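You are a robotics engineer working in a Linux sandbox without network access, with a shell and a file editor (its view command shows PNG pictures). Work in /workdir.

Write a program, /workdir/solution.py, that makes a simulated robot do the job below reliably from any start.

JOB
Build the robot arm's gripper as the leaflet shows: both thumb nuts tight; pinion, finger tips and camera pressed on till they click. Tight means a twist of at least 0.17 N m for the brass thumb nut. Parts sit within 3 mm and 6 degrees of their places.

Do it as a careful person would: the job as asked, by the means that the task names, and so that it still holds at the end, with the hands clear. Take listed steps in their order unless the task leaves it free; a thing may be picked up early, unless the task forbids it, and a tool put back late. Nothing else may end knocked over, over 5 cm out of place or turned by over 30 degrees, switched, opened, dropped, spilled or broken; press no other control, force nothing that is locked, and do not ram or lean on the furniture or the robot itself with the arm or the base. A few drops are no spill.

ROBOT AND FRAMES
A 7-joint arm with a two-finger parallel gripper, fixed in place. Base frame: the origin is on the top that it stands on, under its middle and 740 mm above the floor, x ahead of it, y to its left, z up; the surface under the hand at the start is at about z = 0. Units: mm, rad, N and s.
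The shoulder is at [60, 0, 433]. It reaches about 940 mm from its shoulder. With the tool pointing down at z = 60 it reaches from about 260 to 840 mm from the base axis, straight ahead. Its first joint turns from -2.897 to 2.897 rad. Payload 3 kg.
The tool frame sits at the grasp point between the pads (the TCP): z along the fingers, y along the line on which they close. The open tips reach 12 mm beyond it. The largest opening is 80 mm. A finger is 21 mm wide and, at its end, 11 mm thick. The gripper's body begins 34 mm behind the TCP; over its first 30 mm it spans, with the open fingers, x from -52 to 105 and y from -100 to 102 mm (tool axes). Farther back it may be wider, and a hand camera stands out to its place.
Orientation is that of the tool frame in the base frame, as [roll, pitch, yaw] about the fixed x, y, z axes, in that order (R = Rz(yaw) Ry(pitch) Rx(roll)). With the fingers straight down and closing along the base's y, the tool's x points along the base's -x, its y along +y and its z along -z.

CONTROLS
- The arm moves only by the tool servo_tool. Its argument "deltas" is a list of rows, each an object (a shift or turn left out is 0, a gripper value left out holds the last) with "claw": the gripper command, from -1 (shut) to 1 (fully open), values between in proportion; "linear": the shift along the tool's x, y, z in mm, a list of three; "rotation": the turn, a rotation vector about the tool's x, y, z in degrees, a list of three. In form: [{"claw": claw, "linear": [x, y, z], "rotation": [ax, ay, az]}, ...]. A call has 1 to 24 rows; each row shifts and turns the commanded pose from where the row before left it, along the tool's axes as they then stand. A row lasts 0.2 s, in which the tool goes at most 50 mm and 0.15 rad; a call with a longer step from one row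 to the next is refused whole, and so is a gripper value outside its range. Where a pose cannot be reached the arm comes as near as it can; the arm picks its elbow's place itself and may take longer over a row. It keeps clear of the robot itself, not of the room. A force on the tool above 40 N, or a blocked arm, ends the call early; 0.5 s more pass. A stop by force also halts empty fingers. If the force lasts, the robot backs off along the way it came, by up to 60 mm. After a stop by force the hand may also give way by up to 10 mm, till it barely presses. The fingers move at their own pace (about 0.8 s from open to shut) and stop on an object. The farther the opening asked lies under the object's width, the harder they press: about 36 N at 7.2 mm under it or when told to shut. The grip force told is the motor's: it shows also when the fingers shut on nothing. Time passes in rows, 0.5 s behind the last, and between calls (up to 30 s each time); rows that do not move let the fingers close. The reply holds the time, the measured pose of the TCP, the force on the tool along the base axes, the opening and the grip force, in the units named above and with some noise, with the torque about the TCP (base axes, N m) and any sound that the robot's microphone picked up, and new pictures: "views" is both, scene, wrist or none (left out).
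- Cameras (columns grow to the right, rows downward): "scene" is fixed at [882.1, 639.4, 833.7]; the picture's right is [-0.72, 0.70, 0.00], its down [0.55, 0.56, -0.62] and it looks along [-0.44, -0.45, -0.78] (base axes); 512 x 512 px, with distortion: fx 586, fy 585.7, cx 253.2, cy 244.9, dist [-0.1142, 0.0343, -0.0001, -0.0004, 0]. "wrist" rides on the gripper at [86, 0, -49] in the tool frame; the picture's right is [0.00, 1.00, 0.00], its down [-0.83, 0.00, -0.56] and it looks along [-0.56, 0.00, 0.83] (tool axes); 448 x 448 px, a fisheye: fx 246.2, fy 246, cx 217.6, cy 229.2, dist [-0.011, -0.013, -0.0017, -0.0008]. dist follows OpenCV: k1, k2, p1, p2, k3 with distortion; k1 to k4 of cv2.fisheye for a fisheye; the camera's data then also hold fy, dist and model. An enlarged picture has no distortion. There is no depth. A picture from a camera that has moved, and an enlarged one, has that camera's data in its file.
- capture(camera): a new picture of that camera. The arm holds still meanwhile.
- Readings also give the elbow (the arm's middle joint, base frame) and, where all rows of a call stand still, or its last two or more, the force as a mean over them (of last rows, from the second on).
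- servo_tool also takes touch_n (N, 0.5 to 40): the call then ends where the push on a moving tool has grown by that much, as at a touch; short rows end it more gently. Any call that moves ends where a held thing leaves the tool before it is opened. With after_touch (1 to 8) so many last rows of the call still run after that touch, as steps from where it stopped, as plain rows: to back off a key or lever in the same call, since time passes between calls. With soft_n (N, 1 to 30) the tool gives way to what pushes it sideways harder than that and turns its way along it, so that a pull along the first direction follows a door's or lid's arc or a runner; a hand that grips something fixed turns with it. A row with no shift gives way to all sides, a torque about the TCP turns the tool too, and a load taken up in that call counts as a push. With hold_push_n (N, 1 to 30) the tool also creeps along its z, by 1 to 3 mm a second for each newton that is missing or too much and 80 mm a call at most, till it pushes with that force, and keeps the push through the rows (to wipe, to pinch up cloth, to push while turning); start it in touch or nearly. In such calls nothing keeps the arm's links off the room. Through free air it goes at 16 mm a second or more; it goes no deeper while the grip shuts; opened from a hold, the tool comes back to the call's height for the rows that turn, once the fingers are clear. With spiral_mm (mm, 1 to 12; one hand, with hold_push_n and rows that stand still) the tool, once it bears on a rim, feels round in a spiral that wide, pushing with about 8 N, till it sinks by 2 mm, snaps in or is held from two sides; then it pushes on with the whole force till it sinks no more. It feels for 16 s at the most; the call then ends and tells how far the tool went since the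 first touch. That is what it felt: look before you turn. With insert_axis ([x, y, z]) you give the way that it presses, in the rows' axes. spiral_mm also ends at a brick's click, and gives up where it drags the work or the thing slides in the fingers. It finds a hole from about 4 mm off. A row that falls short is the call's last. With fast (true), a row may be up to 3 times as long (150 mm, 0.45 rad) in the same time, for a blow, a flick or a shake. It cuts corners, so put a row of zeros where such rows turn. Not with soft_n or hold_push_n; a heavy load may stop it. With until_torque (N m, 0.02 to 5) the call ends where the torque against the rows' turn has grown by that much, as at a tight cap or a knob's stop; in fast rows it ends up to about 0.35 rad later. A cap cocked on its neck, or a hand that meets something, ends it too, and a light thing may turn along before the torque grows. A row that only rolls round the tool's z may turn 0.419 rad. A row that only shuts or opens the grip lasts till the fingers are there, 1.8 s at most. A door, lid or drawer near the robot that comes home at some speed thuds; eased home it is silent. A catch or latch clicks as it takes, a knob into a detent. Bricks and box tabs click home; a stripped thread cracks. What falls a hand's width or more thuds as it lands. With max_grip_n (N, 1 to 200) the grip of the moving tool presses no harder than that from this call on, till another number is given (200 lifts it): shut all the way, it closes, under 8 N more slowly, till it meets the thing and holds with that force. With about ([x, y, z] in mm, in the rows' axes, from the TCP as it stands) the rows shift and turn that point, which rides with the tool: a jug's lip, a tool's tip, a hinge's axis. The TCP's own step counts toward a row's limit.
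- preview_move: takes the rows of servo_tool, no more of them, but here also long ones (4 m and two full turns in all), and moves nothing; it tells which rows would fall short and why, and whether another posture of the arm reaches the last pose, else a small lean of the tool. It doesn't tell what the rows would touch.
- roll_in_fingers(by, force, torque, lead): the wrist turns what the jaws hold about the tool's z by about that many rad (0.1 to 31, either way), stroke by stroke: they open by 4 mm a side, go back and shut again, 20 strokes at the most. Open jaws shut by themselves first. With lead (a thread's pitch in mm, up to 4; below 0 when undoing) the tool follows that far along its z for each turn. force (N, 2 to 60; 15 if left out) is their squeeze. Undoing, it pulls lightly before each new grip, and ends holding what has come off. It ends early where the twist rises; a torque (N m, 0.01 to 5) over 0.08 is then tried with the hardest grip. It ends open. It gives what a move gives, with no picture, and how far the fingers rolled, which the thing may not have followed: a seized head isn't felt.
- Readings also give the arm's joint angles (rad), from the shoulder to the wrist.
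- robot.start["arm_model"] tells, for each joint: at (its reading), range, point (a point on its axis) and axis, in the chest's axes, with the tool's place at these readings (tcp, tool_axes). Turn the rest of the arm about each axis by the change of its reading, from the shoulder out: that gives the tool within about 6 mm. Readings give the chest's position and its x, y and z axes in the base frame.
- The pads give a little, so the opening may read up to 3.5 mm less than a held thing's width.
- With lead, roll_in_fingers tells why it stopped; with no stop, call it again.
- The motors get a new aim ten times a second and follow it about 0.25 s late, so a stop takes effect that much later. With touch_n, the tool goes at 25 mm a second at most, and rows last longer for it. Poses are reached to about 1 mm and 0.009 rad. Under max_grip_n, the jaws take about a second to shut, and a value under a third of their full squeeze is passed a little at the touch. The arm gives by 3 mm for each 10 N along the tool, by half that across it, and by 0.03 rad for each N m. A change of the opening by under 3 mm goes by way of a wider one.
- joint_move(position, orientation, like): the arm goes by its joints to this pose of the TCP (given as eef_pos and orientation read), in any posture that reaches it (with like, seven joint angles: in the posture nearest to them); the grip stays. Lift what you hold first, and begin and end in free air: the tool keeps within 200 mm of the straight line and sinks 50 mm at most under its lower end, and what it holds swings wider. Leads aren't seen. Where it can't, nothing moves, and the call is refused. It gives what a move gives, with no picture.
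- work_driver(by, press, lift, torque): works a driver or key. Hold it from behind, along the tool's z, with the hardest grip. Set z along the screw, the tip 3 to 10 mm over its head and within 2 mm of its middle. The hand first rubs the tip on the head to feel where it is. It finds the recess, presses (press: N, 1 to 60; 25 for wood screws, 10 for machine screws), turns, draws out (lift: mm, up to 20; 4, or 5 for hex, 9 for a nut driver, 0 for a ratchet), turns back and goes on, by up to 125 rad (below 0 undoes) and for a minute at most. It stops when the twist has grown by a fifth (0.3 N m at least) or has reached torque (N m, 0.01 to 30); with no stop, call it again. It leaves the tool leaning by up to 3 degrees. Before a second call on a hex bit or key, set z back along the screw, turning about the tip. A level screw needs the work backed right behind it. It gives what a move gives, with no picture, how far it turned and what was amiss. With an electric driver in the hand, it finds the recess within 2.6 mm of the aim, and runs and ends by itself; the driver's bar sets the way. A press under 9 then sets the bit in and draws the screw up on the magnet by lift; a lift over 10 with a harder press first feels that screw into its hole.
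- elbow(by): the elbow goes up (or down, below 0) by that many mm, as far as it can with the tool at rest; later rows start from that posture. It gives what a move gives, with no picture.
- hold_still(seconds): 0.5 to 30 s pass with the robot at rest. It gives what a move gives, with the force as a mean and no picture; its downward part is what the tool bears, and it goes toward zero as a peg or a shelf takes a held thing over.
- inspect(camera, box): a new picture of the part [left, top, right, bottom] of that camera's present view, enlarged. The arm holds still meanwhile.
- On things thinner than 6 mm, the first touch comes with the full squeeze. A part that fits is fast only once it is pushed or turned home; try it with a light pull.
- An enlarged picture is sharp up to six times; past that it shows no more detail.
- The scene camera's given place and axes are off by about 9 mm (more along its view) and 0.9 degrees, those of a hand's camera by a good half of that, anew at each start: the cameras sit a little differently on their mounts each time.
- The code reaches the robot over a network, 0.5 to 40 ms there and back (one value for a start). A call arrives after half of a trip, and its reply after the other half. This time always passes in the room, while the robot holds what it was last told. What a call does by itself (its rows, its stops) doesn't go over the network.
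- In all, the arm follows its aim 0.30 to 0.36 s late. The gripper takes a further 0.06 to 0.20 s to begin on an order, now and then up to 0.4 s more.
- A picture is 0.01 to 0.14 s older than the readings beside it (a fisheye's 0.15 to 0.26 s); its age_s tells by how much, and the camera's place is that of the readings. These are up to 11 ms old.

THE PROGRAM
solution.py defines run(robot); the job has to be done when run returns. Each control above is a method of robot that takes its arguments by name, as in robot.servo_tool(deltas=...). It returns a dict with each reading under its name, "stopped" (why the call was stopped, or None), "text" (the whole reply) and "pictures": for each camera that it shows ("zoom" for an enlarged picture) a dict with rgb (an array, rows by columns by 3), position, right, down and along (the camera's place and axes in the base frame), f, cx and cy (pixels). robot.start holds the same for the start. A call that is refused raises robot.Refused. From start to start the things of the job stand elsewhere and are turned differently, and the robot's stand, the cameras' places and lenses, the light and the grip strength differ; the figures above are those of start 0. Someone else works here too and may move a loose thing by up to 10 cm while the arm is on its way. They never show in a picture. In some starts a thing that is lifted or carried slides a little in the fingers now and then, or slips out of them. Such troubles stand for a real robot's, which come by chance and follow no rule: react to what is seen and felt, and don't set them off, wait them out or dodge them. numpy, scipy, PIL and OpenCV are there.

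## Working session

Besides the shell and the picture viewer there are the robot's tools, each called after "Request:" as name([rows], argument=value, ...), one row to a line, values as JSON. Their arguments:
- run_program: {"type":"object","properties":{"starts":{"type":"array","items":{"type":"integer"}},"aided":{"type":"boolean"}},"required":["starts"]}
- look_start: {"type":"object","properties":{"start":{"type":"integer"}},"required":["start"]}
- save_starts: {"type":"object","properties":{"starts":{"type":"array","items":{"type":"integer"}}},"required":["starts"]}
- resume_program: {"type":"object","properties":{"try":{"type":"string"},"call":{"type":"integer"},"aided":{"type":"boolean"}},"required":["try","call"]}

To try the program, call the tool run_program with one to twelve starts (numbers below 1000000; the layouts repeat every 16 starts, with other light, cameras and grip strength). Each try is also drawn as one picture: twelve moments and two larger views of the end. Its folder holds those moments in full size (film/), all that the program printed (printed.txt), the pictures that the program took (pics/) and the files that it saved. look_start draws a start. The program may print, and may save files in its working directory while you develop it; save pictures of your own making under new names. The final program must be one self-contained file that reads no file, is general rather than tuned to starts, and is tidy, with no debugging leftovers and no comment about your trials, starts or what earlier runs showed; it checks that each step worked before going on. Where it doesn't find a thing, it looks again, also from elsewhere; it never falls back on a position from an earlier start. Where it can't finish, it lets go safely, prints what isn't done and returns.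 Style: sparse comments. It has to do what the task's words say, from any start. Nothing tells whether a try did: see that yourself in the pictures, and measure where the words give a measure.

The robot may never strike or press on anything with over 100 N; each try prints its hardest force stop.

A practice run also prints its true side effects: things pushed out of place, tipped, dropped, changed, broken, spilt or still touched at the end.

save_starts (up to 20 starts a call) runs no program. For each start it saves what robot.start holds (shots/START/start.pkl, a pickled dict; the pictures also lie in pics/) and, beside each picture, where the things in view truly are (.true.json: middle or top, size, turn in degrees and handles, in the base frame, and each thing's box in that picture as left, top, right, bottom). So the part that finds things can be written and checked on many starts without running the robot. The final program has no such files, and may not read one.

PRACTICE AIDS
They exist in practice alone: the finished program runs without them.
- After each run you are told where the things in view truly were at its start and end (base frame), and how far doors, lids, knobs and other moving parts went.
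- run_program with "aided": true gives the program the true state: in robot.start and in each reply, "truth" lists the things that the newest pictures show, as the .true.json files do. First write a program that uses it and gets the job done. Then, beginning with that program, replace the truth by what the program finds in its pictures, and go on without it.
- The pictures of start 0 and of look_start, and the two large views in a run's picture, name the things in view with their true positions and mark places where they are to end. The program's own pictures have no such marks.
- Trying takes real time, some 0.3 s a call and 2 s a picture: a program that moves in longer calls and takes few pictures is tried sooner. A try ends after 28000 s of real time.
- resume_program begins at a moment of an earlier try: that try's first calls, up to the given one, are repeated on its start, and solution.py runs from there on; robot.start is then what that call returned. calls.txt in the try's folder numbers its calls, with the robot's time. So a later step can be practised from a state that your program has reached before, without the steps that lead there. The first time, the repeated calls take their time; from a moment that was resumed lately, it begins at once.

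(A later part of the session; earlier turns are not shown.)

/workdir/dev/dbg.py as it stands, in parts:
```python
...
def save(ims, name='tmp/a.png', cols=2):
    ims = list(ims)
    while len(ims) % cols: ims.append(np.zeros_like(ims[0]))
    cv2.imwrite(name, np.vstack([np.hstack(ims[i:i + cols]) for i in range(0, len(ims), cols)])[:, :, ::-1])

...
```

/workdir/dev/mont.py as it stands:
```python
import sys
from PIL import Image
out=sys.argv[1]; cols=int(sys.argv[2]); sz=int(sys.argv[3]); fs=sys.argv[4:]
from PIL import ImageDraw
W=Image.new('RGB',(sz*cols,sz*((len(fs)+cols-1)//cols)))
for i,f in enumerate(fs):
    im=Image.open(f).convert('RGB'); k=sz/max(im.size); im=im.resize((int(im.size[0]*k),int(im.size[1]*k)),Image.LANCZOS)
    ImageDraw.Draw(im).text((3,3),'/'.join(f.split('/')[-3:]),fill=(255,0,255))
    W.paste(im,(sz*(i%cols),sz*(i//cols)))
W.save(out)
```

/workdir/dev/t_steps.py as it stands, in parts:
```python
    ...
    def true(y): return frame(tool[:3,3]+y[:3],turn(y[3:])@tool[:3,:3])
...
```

View /workdir/start0/pics/000_scene.png

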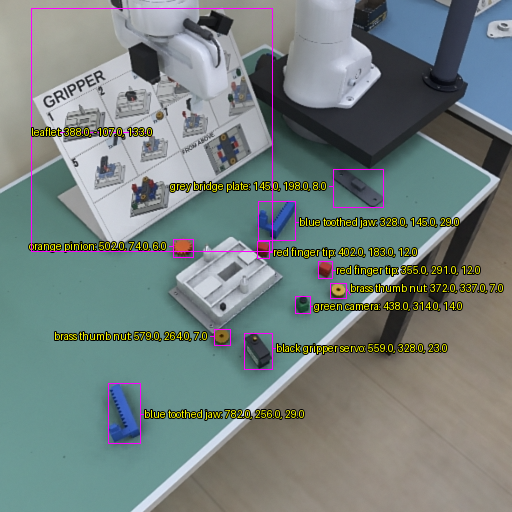

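View /workdir/runs/004_start0/pics/004_zoom.png

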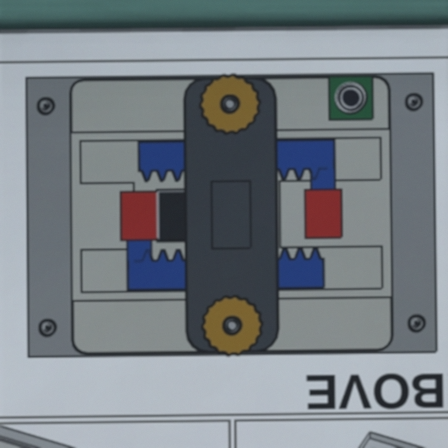

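```bash
cd /workdir && cat > tmp/rect.py <<'E'
import cv2, numpy as np, json
im=cv2.imread('runs/004_start0/pics/004_zoom.png')
k=4
big=cv2.resize(im,None,fx=k,fy=k,interpolation=cv2.INTER_CUBIC)
# plate corners in the picture
src=np.float32([[26.5,77],[434,73],[436.5,350.5],[28,356]])
S=9
dst=np.float32([[-84,-58],[84,-58],[84,58],[-84,58]])*S+[90*S,62*S]
Hm=cv2.getPerspectiveTransform(src,dst.astype(np.float32))
out=cv2.warpPerspective(im,Hm,(180*S,124*S),flags=cv2.INTER_CUBIC)
for x in range(-80,81,10):
    cv2.line(out,((x+90)*S,0),((x+90)*S,124*S),(0,255,255) if x else (0,0,255),1)
    cv2.putText(out,str(x),((x+90)*S+2,14),0,.5,(0,0,255),1)
for y in range(-60,61,10):
    cv2.line(out,(0,(62-y)*S),(180*S,(62-y)*S),(0,255,255) if y else (0,0,255),1)
    cv2.putText(out,str(y),(2,(62-y)*S-2),0,.5,(0,0,255),1)
cv2.imwrite('tmp/a.png',out)
E
python3 tmp/rect.py; ls runs/004_start0/pics runs/003_start0/pics | head -70
```

```text
runs/003_start0/pics:
000_scene.json
000_scene.png
000_wrist.json
000_wrist.png
002_wrist.json
002_wrist.png
003_zoom.json
003_zoom.png
004_zoom.json
004_zoom.png
005_zoom.json
005_zoom.png
006_zoom.json
006_zoom.png
007_zoom.json
007_zoom.png
008_zoom.json
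008_zoom.png
009_zoom.json
009_zoom.png
010_zoom.json
010_zoom.png
011_zoom.json
011_zoom.png
012_zoom.json
012_zoom.png

runs/004_start0/pics:
000_scene.json
000_scene.png
000_wrist.json
000_wrist.png
002_wrist.json
002_wrist.png
003_zoom.json
003_zoom.png
004_zoom.json
004_zoom.png
008_wrist.json
008_wrist.png
009_zoom.json
009_zoom.png
011_wrist.json
011_wrist.png
012_zoom.json
012_zoom.png
016_wrist.json
016_wrist.png
017_zoom.json
017_zoom.png
020_wrist.json
020_wrist.png
021_zoom.json
021_zoom.png
024_wrist.json
024_wrist.png
025_zoom.json
025_zoom.png
028_wrist.json
028_wrist.png
029_zoom.json
029_zoom.png
032_wrist.json
032_wrist.png
033_zoom.json
033_zoom.png
036_wrist.json
036_wrist.png
037_zoom.json
```

View /workdir/tmp/a.png

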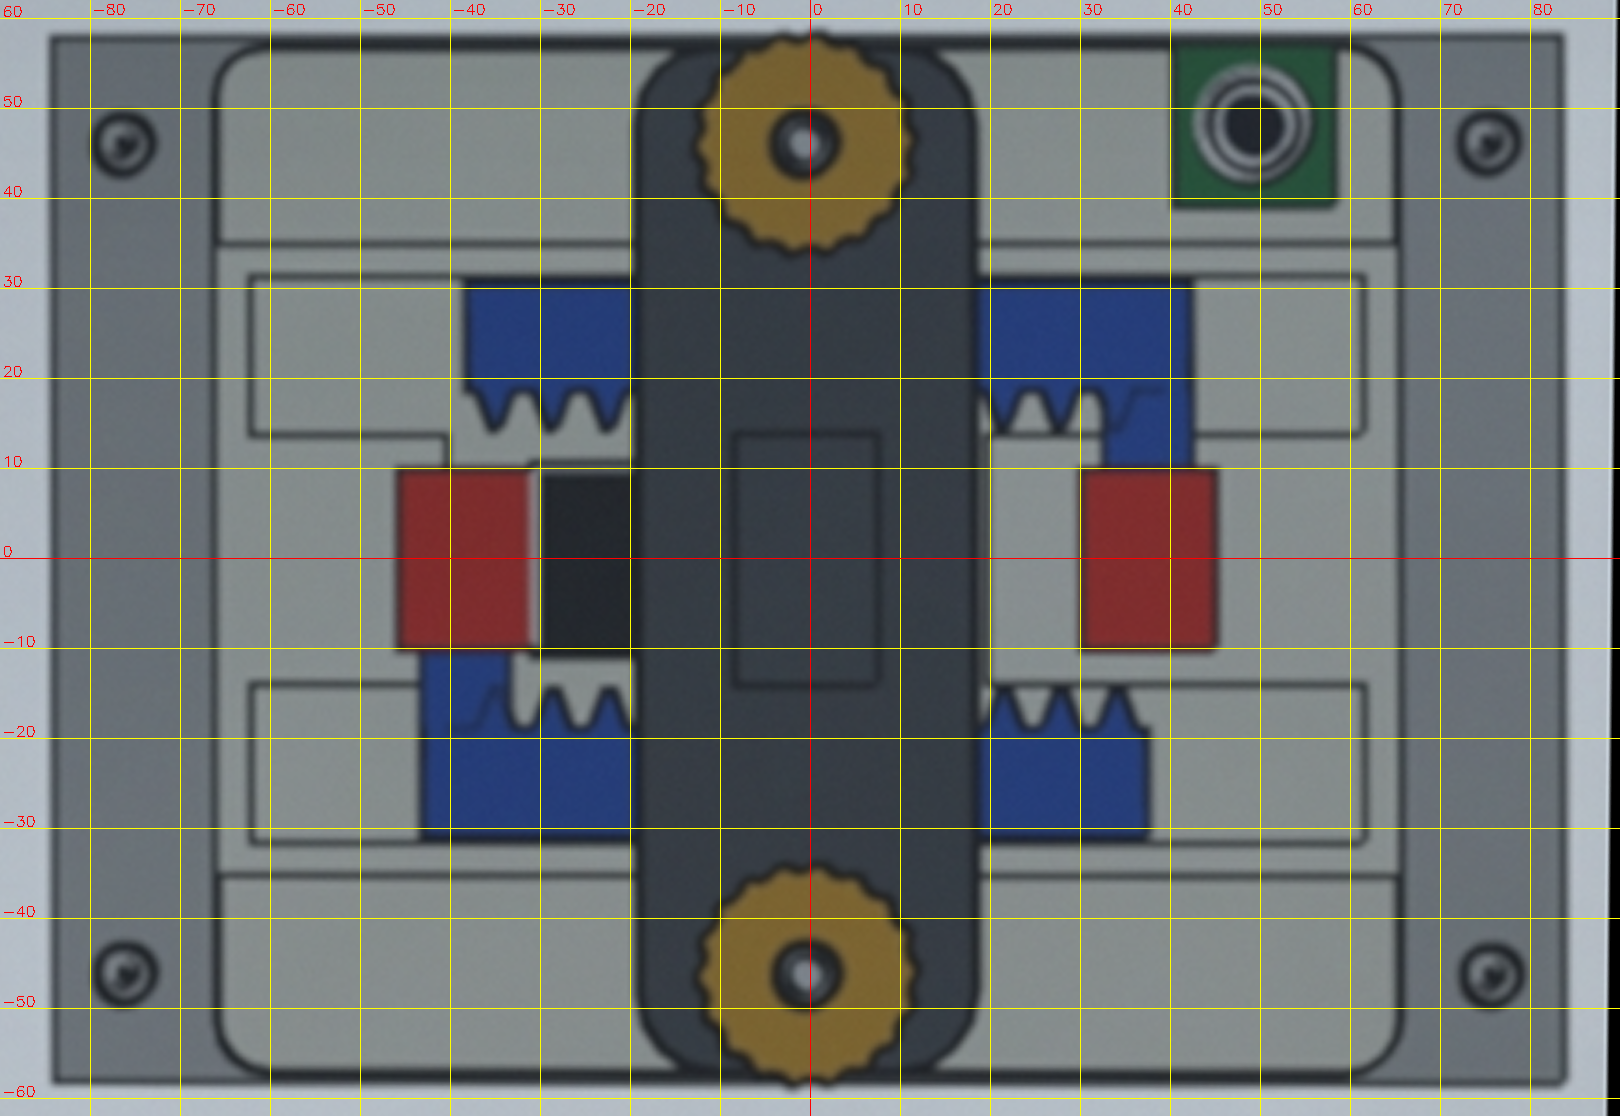

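```bash
cd /workdir && ls shots/0 shots/0/pics && python3 dev/mont.py tmp/a.png 4 480 $(for i in 0 1 2 3 4 5 6 7; do echo shots/$i/pics/000_scene.png; done) && python3 dev/mont.py tmp/b.png 4 480 $(for i in 8 9 10 11 12 13 14 15; do echo shots/$i/pics/000_scene.png; done); cat shots/0/pics/000_scene.true.json | head -60
```

```text
shots/0:
pics
start.pkl

shots/0/pics:
000_scene.json
000_scene.png
000_scene.true.json
000_wrist.json
000_wrist.png
000_wrist.true.json
{"time_s": 0.0, "things": [{"name": "black gripper servo", "centre": [559.0, 328.0, 23.0], "size": [54.0, 20.0, 46.0], "yaw": 78.0, "tilt": 0, "foot_top_z": [0.0, 47.0], "box": [244, 333, 272, 369]}, {"name": "blue toothed jaw", "centre": [782.0, 256.0, 29.0], "size": [81.0, 39.0, 57.0], "yaw": 73.0, "tilt": 0, "foot_top_z": [0.0, 57.0], "box": [108, 383, 140, 443]}, {"name": "blue toothed jaw", "centre": [328.0, 145.0, 29.0], "size": [81.0, 39.0, 57.0], "yaw": 17.0, "tilt": 0, "foot_top_z": [0.0, 57.0], "box": [258, 201, 295, 240]}, {"name": "grey bridge plate", "centre": [145.0, 198.0, 8.0], "size": [38.0, 114.0, 16.0], "yaw": -3.0, "tilt": 0, "foot_top_z": [0.0, 16.0], "box": [333, 169, 383, 207]}, {"name": "orange pinion", "centre": [502.0, 74.0, 6.0], "size": [36.0, 36.0, 11.0], "yaw": -92.0, "tilt": 0, "foot_top_z": [0.0, 11.0], "box": [173, 239, 193, 257]}, {"name": "red finger tip", "centre": [355.0, 291.0, 12.0], "size": [15.0, 20.0, 23.0], "yaw": -165.0, "tilt": 0, "foot_top_z": [0.0, 23.0], "box": [318, 261, 332, 278]}, {"name": "red finger tip", "centre": [402.0, 183.0, 12.0], "size": [15.0, 20.0, 23.0], "yaw": 26.0, "tilt": 0, "foot_top_z": [0.0, 23.0], "box": [257, 241, 269, 258]}, {"name": "brass thumb nut", "centre": [579.0, 264.0, 7.0], "size": [25.0, 25.0, 14.0], "yaw": -120.0, "tilt": 0, "foot_top_z":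 [0.0, 14.0], "box": [214, 329, 230, 345]}, {"name": "brass thumb nut", "centre": [372.0, 337.0, 7.0], "size": [25.0, 25.0, 14.0], "yaw": 147.0, "tilt": 0, "foot_top_z": [0.0, 14.0], "box": [330, 283, 346, 298]}, {"name": "green camera", "centre": [438.0, 314.0, 14.0], "size": [18.0, 18.0, 28.0], "yaw": -22.0, "tilt": 0, "foot_top_z": [0.0, 28.0], "box": [295, 296, 310, 313]}, {"name": "leaflet", "centre": [388.0, -107.0, 133.0], "size": [420.0, 193.0, 265.0], "yaw": 180.0, "tilt": 0, "foot_top_z": [0.0, 265.0], "box": [31, 8, 272, 251]}]}
```

View /workdir/tmp/a.png

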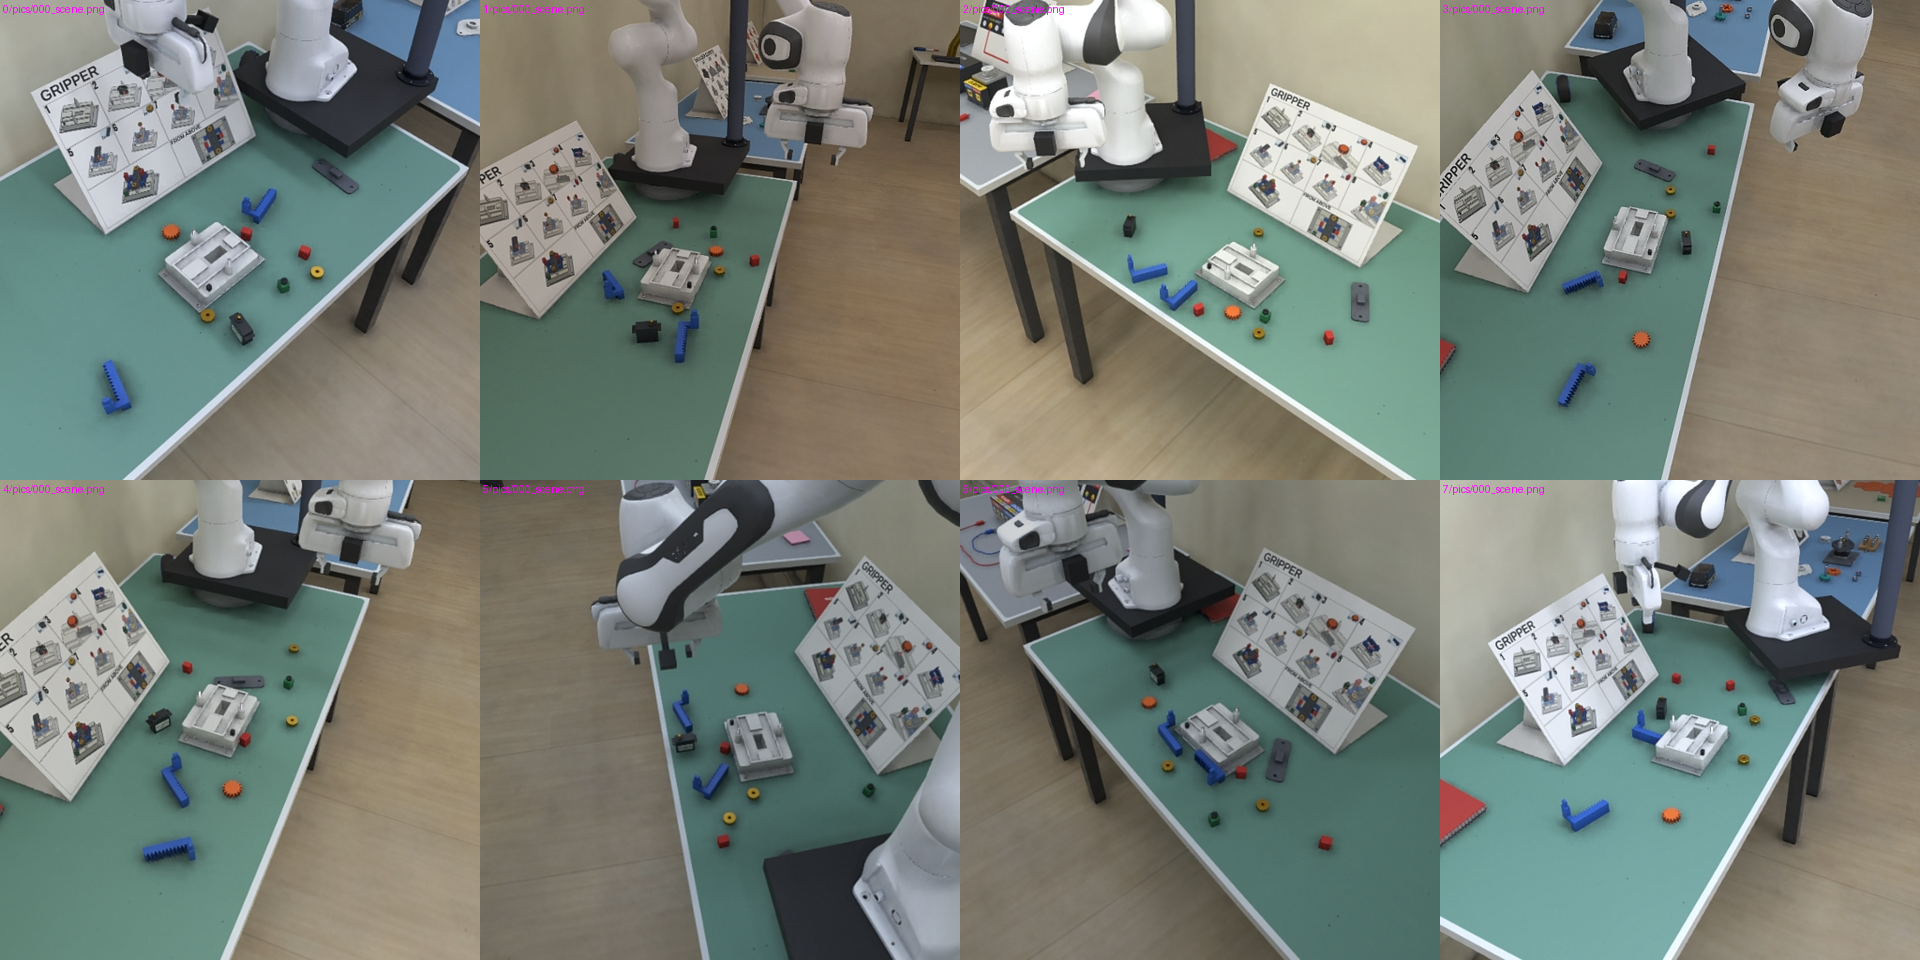

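View /workdir/tmp/b.png

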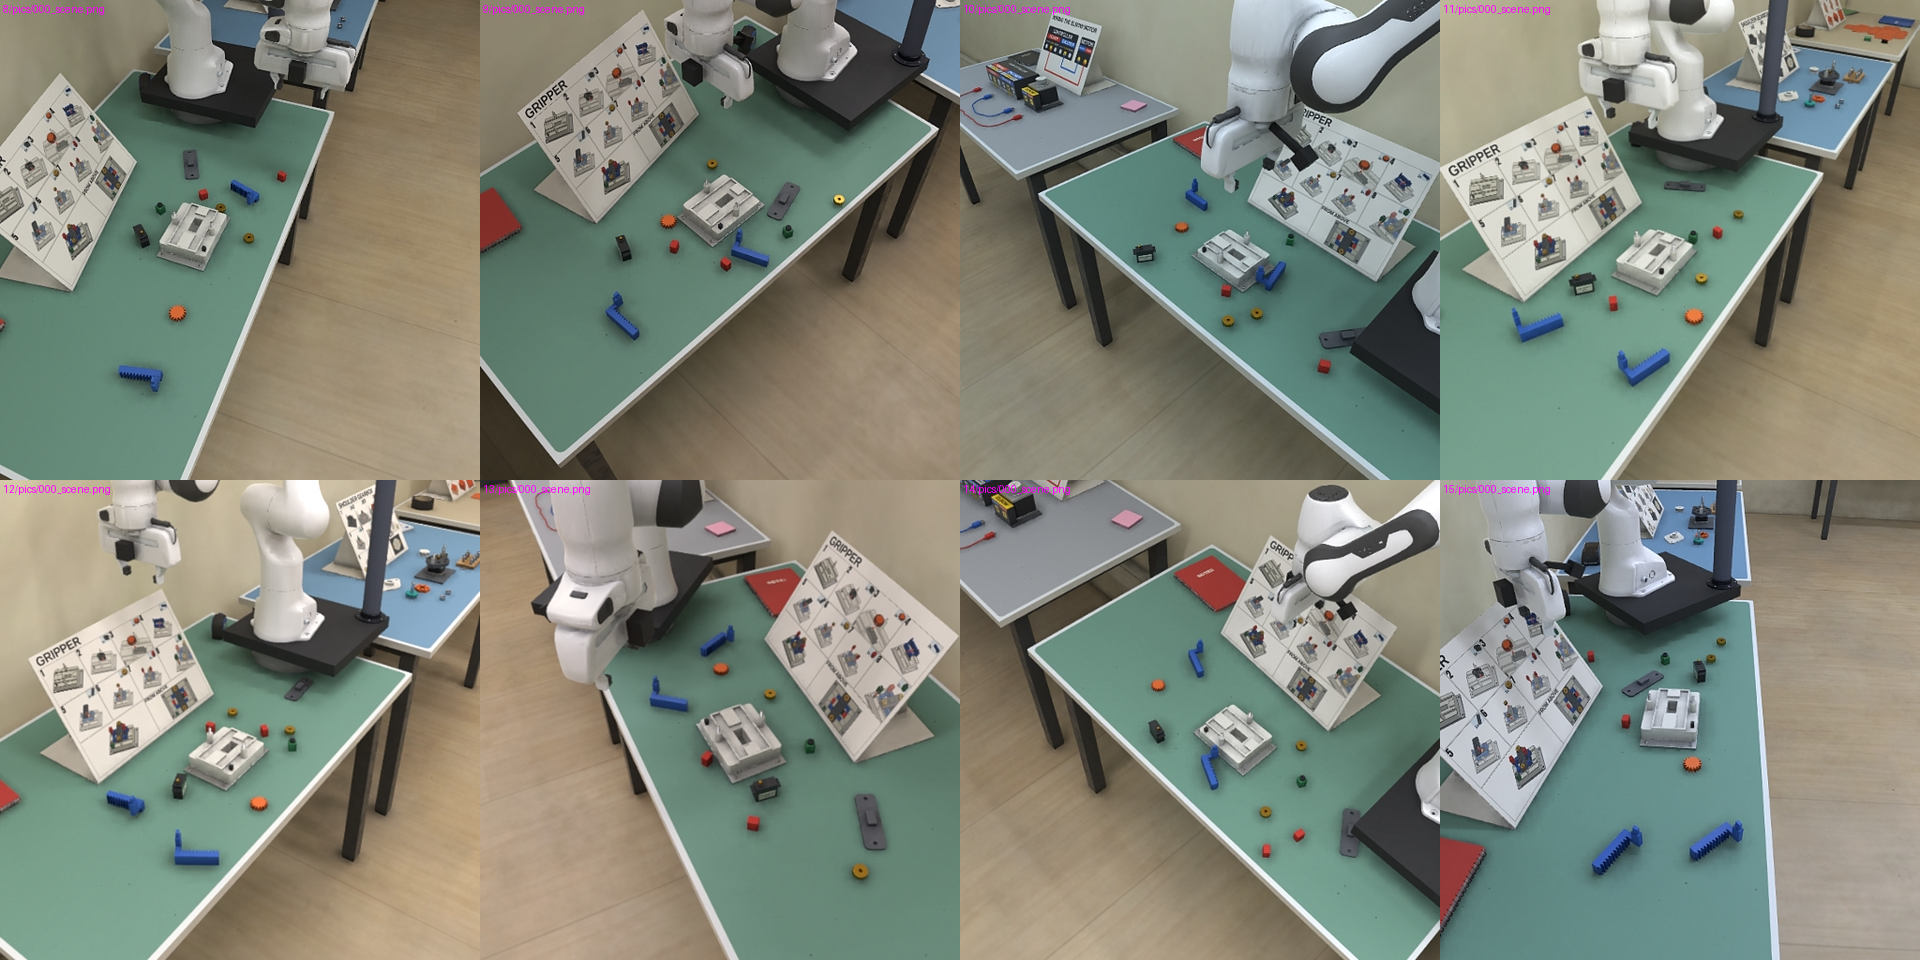

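```bash
cd /workdir && cut -c1-420 runs/012_start0/printed.txt | head -30; sed -n 55,66p runs/012_start0/calls.txt | cut -c1-200; python3 - <<'E'
import json,pickle,numpy as np
for i in range(16):
    t=json.load(open(f'shots/{i}/pics/000_scene.true.json'))['things']
    print(i,' '.join(f"{x['name'].split()[-1][:3]}({x['centre'][0]:.0f},{x['centre'][1]:.0f},{x['yaw']:.0f})" for x in t))
s=pickle.load(open('shots/0/start.pkl','rb')); print(s.keys()); print(s['arm_model'])
E
```

```text
[500.0244 189.9123   0.6498  -0.0012  -1.2759   4.6683   9.9608   0.0064  -0.002    0.012 ] 0.9147647880763856 [0.0485 0.0366 0.2768 0.0011 0.2386 0.2714 0.2412 0.001  0.0012 0.0008]
servo [556.389 317.921  -1.787] 0.8298755186721992 [0.086 0.092 0.005]
at 48.7 z 43.1 err (array([-0.5, -0.1,  1. ]), array([-3.,  2., -4.])) F [0.0, 0.0, -0.1] [-0.01, -0.01, -0.01] w 33.7 0.0 ["joints allow a turn about the tool's z of: [6.283, -0.349]"]
shut 50.0 z 43.1 err None F [-0.9, 0.6, 0.2] [0.0, -0.02, 0.01] w 18.9 36.0 ['mean force: [0.13, 0.33, 0.3]', "joints allow a turn about the tool's z of: [6.283, -0.349]"]
lift 51.6 z 173.8 err (array([-1.1, -3.2,  1.7]), array([-3.,  2., -2.])) F [0.9, 0.0, -1.1] [-0.01, -0.03, -0.01] w 18.9 36.0 ["joints allow a turn about the tool's z of: [6.283, -0.349]"]
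fine 63.3 z 82.6 err (array([-0.1, -0.1,  1.3]), array([ 2.,  2., -7.])) F [-0.1, 0.9, -0.5] [0.02, -0.02, 0.02] w 18.9 36.2 ["joints allow a turn about the tool's z of: [2.443, -4.887]"]
in 67.4 z 50.2 err (array([ 0.3, -0.4,  3.9]), array([ 5., -0., -6.])) F [0.4, 1.4, 2.4] [0.07, -0.04, 0.01] w 18.9 35.6 ["joints allow a turn about the tool's z of: [2.443, -4.887]"]
open 68.5 z 50.3 err None F [-1.1, -0.2, 3.6] [0.17, -0.1, 0.06] w 28.2 0.1 ['mean force: [-0.46, 0.42, 3.65]', "joints allow a turn about the tool's z of: [2.443, -4.887]"]
{'name': 'black gripper servo', 'centre': [490.0, 190.0, 30.0], 'size': [54.0, 20.0, 46.0], 'yaw': 179.0, 'tilt': 0, 'foot_top_z': [7.0, 54.0]}
pinion [502.234  74.1    -1.611] 0.9738562091503268 [0.052 0.035 0.002]
 77.0 z 49.2 err (array([-2.7,  0.3, 10.1]), array([ 2.,  7., -3.])) F [0.3, -0.4, 0.6] [-0.01, 0.0, -0.04] w 49.7 0.0 ["joints allow a turn about the tool's z of: [2.967, -4.538]", 'stops so far: 1, the hardest at 40 N', 'stopped in row 3: the force on the tool passed its limit at 40 N (the readings are from after the stop); the commanded pose is now the measured one']
at 81.0 z 44.4 err (array([ 0.4,  1.5, 30.3]), array([ 73., -13.,  33.])) F [-2.2, -5.3, 8.5] [0.7, -0.04, 0.23] w 49.7 0.1 ["joints allow a turn about the tool's z of: [2.967, -4.538]", 'stops so far: 2, the hardest at 50 N', 'stopped in row 2: the force on the tool passed its limit at 50 N (the readings are from after the stop); the commanded pose is now the measured one']
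shut 82.5 z 44.9 err None F [0.2, 0.0, 0.4] [0.0, -0.03, 0.0] w 0.0 27.7 ['mean force: [-0.14, -0.55, 0.95]', "joints allow a turn about the tool's z of: [2.967, -4.538]", 'stops so far: 2, the hardest at 50 N']
lift 83.9 z 144.8 err (array([-0.4,  1.7,  0.7]), array([-12.,  -2.,  -5.])) F [-0.3, 0.1, 0.2] [-0.05, -0.01, -0.03] w 0.0 28.6 ["joints allow a turn about the tool's z of: [2.793, -4.538]", 'stops so far: 2, the hardest at 50 N']
fine 89.7 z 102.0 err (array([-0.3, -0.2,  0. ]), array([-15.,   5.,  -1.])) F [0.0, 1.0, -0.4] [-0.01, -0.02, 0.02] w 0.0 27.7 ["joints allow a turn about the tool's z of: [2.793, -4.538]", 'stops so far: 2, the hardest at 50 N']
in 93.0 z 86.2 err (array([ 0.7,  1. , -0.8]), array([-15.,   5.,  -1.])) F [0.5, 0.5, -0.1] [0.01, 0.03, 0.0] w 0.0 28.0 ["joints allow a turn about the tool's z of: [2.793, -4.712]", 'stops so far: 2, the hardest at 50 N']
press 94.3 z 85.1 err (array([ 1. ,  1.2, -0.9]), array([-15.,   5.,  -1.])) F [-0.5, 0.2, 1.1] [-0.01, 0.01, 0.02] w 0.0 27.5 ['mean force: [0.13, 0.04, -0.08]', "joints allow a turn about the tool's z of: [2.793, -4.712]", 'stops so far: 2, the hardest at 50 N']
press 95.5 z 84.3 err (array([ 0.8,  1.1, -0.7]), array([-15.,   5.,  -1.])) F [0.1, 0.7, 0.2] [0.0, 0.01, 0.0] w 0.0 28.1 ['mean force: [-0.1, 0.34, -0.09]', "joints allow a turn about the tool's z of: [2.793, -4.712]", 'stops so far: 2, the hardest at 50 N']
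press 96.8 z 83.2 err (array([ 0.7,  1.2, -0.8]), array([-15.,   5.,  -1.])) F [0.3, 0.2, -0.3] [-0.05, -0.04, 0.01] w 0.0 27.7 ['mean force: [-0.06, -0.1, -0.21]', "joints allow a turn about the tool's z of: [2.793, -4.712]", 'stops so far: 2, the hardest at 50 N']
press 98.0 z 82.3 err (array([ 0.7,  1.3, -0.7]), array([-15.,   5.,  -1.])) F [-0.2, -0.8, -0.5] [0.02, 0.0, -0.02] w 0.0 27.9 ['mean force: [0.03, -0.08, -0.07]', "joints allow a turn about the tool's z of: [2.793, -4.712]", 'stops so far: 2, the hardest at 50 N']
press 99.3 z 81.0 err (array([ 0.6,  1.2, -1. ]), array([-15.,   5.,  -1.])) F [0.3, 0.0, 0.6] [-0.03, 0.01, 0.01] w 0.0 28.0 ['mean force: [0.24, -0.01, 0.22]', "joints allow a turn about the tool's z of: [2.793, -4.712]", 'stops so far: 2, the hardest at 50 N']
press 100.5 z 80.1 err (array([ 0.7,  0.8, -0.9]), array([-15.,   5.,  -1.])) F [-0.1, -0.7, -0.5] [-0.05, 0.01, 0.01] w 0.0 28.1 ['mean force: [0.17, 0.07, 0.16]', "joints allow a turn about the tool's z of: [2.793, -4.712]", 'stops so far: 2, the hardest at 50 N']
press 101.8 z 79.1 err (array([ 0.7,  1.1, -0.9]), array([-15.,   5.,  -1.])) F [-0.3, 1.0, 0.1] [-0.02, -0.03, 0.0] w 0.0 28.0 ['mean force: [-0.11, 0.15, -0.23]', "joints allow a turn about the tool's z of: [2.793, -4.712]", 'stops so far: 2, the hardest at 50 N']
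press 103.0 z 76.8 err (array([ 0.8,  1.1, -2.2]), array([-15.,   5.,  -1.])) F [-0.1, 0.1, 0.5] [0.0, 0.0, -0.01] w 0.0 28.3 ['mean force: [-0.17, 0.3, 0.1]', "joints allow a turn about the tool's z of: [2.793, -4.712]", 'stops so far: 2, the hardest at 50 N']
press 104.3 z 76.8 err (array([ 0.8,  1.1, -1.2]), array([-15.,   5.,  -1.])) F [0.5, 0.4, 0.3] [-0.01, 0.0, -0.01] w 0.0 27.9 ['mean force: [-0.02, -0.05, -0.27]', "joints allow a turn about the tool's z of: [2.793, -4.712]", 'stops so far: 2, the hardest at 50 N']
press 105.5 z 74.7 err (array([ 0.9,  1.2, -2.3]), array([-15.,   5.,  -1.])) F [0.1, -0.5, 0.9] [-0.02, -0.02, 0.02] w 0.0 27.7 ['mean force: [0.21, 0.07, 0.02]', "joints allow a turn about the tool's z of: [2.793, -4.712]", 'stops so far: 2, the hardest at 50 N']
open 107.2 z 74.7 err None F [0.2, -0.2, -0.6] [0.02, 0.05, -0.01] w 42.3 0.1 ['mean force: [0.0, -0.09, -0.04]', "joints allow a turn about the tool's z of: [2.793, -4.712]", 'stops so far: 2, the hardest at 50 N']
[{'name': 'orange pinion', 'centre': [502.0, 74.0, 6.0], 'size': [36.0, 36.0, 11.0], 'yaw': -92.0, 'tilt': 0, 'foot_top_z': [0.0, 11.0]}]
55 81.0 s servo_tool
56 82.5 s servo_tool
57 83.9 s servo_tool
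58 84.9 s hold_still
59 85.0 s inspect
60 86.4 s servo_tool
61 87.6 s servo_tool
62 88.7 s servo_tool
63 89.7 s servo_tool
64 90.7 s hold_still
65 90.8 s inspect
66 93.0 s servo_tool
0 ser(559,328,78) jaw(782,256,73) jaw(328,145,17) pla(145,198,-3) pin(502,74,-92) tip(355,291,-165) tip(402,183,26) nut(579,264,-120) nut(372,337,147) cam(438,314,-22) lea(388,-107,180)
1 ser(629,198,-66) jaw(624,276,-165) jaw(525,61,50) pla(372,101,71) pin(322,245,-60) tip(235,109,112) tip(340,344,-149) nut(544,228,107) nut(399,275,-107) cam(250,218,18)
2 ser(275,6,-16) jaw(424,48,-73) jaw(501,116,-42) pla(548,506,74) pin(561,226,172) tip(552,155,26) tip(649,411,97) nut(625,272,-178) nut(310,318,-21) cam(581,291,-131)
3 ser(493,-200,-26) jaw(673,-553,127) jaw(476,-452,86) pla(237,-139,120) pin(645,-401,-179) tip(497,-366,46) tip(255,31,-39) nut(394,-184,153) nut(327,-143,84) cam(435,-74,-35)
4 ser(561,79,151) jaw(683,189,-125) jaw(818,237,128) pla(374,180,-155) pin(651,279,168) tip(535,258,-105) tip(382,54,173) nut(450,330,128) nut(217,261,-107) cam(342,287,76)
5 ser(480,297,-89) jaw(381,258,139) jaw(564,278,14) pla(144,135,-63) pin(628,133,75) tip(237,263,4) tip(454,212,-34) nut(329,181,13) nut(283,241,122) cam(288,-53,113)
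6 ser(253,-129,-5) jaw(442,-215,173) jaw(548,-218,0) pla(618,-75,34) pin(312,-194,-170) tip(599,-165,135) tip(811,-152,-55) nut(682,-184,-40) nut(495,-271,-92) cam(648,-277,-105)
7 ser(422,164,65) jaw(470,246,-49) jaw(659,449,25) pla(108,169,-6) pin(505,504,14) tip(225,111,-78) tip(343,32,-142) nut(227,270,-46) nut(310,397,-28) cam(240,223,86) lea(594,68,-135)
8 ser(553,80,-129) jaw(339,249,72) jaw(860,235,104) pla(275,79,118) pin(700,240,-180) tip(375,159,48) tip(243,324,162) nut(465,313,29) nut(401,216,6) cam(455,79,-21)
9 ser(728,74,68) jaw(534,269,-67) jaw(830,207,-86) pla(375,219,-73) pin(606,79,164) tip(597,252,180) tip(645,143,-64) nut(417,26,20) nut(287,310,165) cam(440,287,-112) lea(543,-173,-167)
10 ser(656,285,-122) jaw(405,114,103) jaw(733,24,-4) pla(183,137,-37) pin(679,143,177) tip(176,234,119) tip(441,226,-59) nut(381,284,41) nut(352,226,-136) cam(447,-17,-62)
11 ser(645,110,141) jaw(739,322,-18) jaw(767,104,-28) pla(185,82,-156) pin(596,340,-16) tip(340,260,160) tip(652,191,-48) nut(242,269,152) nut(498,303,77) cam(387,220,8) lea(527,-66,-180)
12 ser(640,121,-155) jaw(747,57,104) jaw(758,261,-56) pla(153,122,-85) pin(579,278,165) tip(370,154,142) tip(432,42,-172) nut(332,201,-17) nut(347,45,-63) cam(380,237,-140) lea(515,-139,-179)
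13 ser(477,-414,38) jaw(220,-247,-174) jaw(252,-40,70) pla(668,-409,19) pin(286,-112,-63) tip(352,-377,-16) tip(477,-485,-82) nut(416,-161,143) nut(666,-516,144) cam(530,-281,-156)
14 ser(636,317,-13) jaw(735,84,-24) jaw(467,290,-26) pla(158,179,-145) pin(753,214,113) tip(251,347,43) tip(228,270,170) nut(379,90,125) nut(316,280,146) cam(313,164,159) lea(563,-111,174)
15 ser(100,371,63) jaw(402,749,179) jaw(536,660,-165) pla(221,303,-83) pin(307,581,71) tip(337,399,131) tip(261,131,-31) nut(-48,295,63) nut(29,337,-124) cam(123,267,-8) lea(529,298,-144)
dict_keys(['stopped', 'text', 'time', 'eef_pos', 'orientation', 'contact_force', 'moment', 'grip_width', 'grasp_force', 'joint angles', 'elbow', 'chest position', 'chest axes', 'pictures', 'arm_model'])
{'at': [0.12706, -0.23911, 0.03718, 2.58256, 0.01239, 0.79796, 0.15481], 'range': [[-2.86234, 2.86234], [-1.72788, 1.72788], [-2.86234, 2.86234], [0.10472, 3.03687], [-2.86234, 2.86234], [-0.57596, 3.12414], [-3.64774, 2.07694]], 'point': [[60.0, 0.0, 0.0], [60.0, 0.0, 0.0], [-14.2, -9.5, 307.0], [64.8, 3.7, 326.6], [393.2, 55.9, 117.5], [393.2, 55.9, 117.5], [480.2, 69.5, 10.5]], 'axis': [[0.0, 0.0, 1.0], [-0.1268, 0.9919, 0.0], [-0.2349, -0.03, 0.9715], [-0.1625, 0.9867, -0.0088], [0.7074, 0.1103, -0.6982], [-0.154, 0.9881, 0.0], [0.0, 0.0, -1.0]], 'slides': [False, False, False, False, False, False, False], 'tcp': [480.2, 69.5, -89.5], 'tool_axes': [[-1.0, 0.0002, 0.0], [0.0002, 1.0, 0.0], [0.0, 0.0, -1.0]]}
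```

```bash
cd /workdir && ls runs/*/pics/*zoom.png | wc -l && python3 - <<'E'
from PIL import Image
W=Image.new('RGB',(1800,1200))
for i,(n,b) in enumerate([(1,(300,90,430,190)),(2,(25,100,165,210)),(8,(265,25,390,120)),(4,(315,20,460,135)),(6,(30,50,170,160)),(11,(140,50,265,150))]):
    im=Image.open(f'shots/{n}/pics/000_scene.png').crop(b); k=600/im.size[0]
    W.paste(im.resize((600,int(im.size[1]*k)),Image.BICUBIC),(600*(i%3),500*(i//3)))
W.save('tmp/a.png')
E
python3 dev/mont.py tmp/b.png 4 448 runs/012_start0/pics/0{41,49,55,61}_zoom.png runs/012_start0/film/0{5,6,7,8}_*.png
```

```text
144
```

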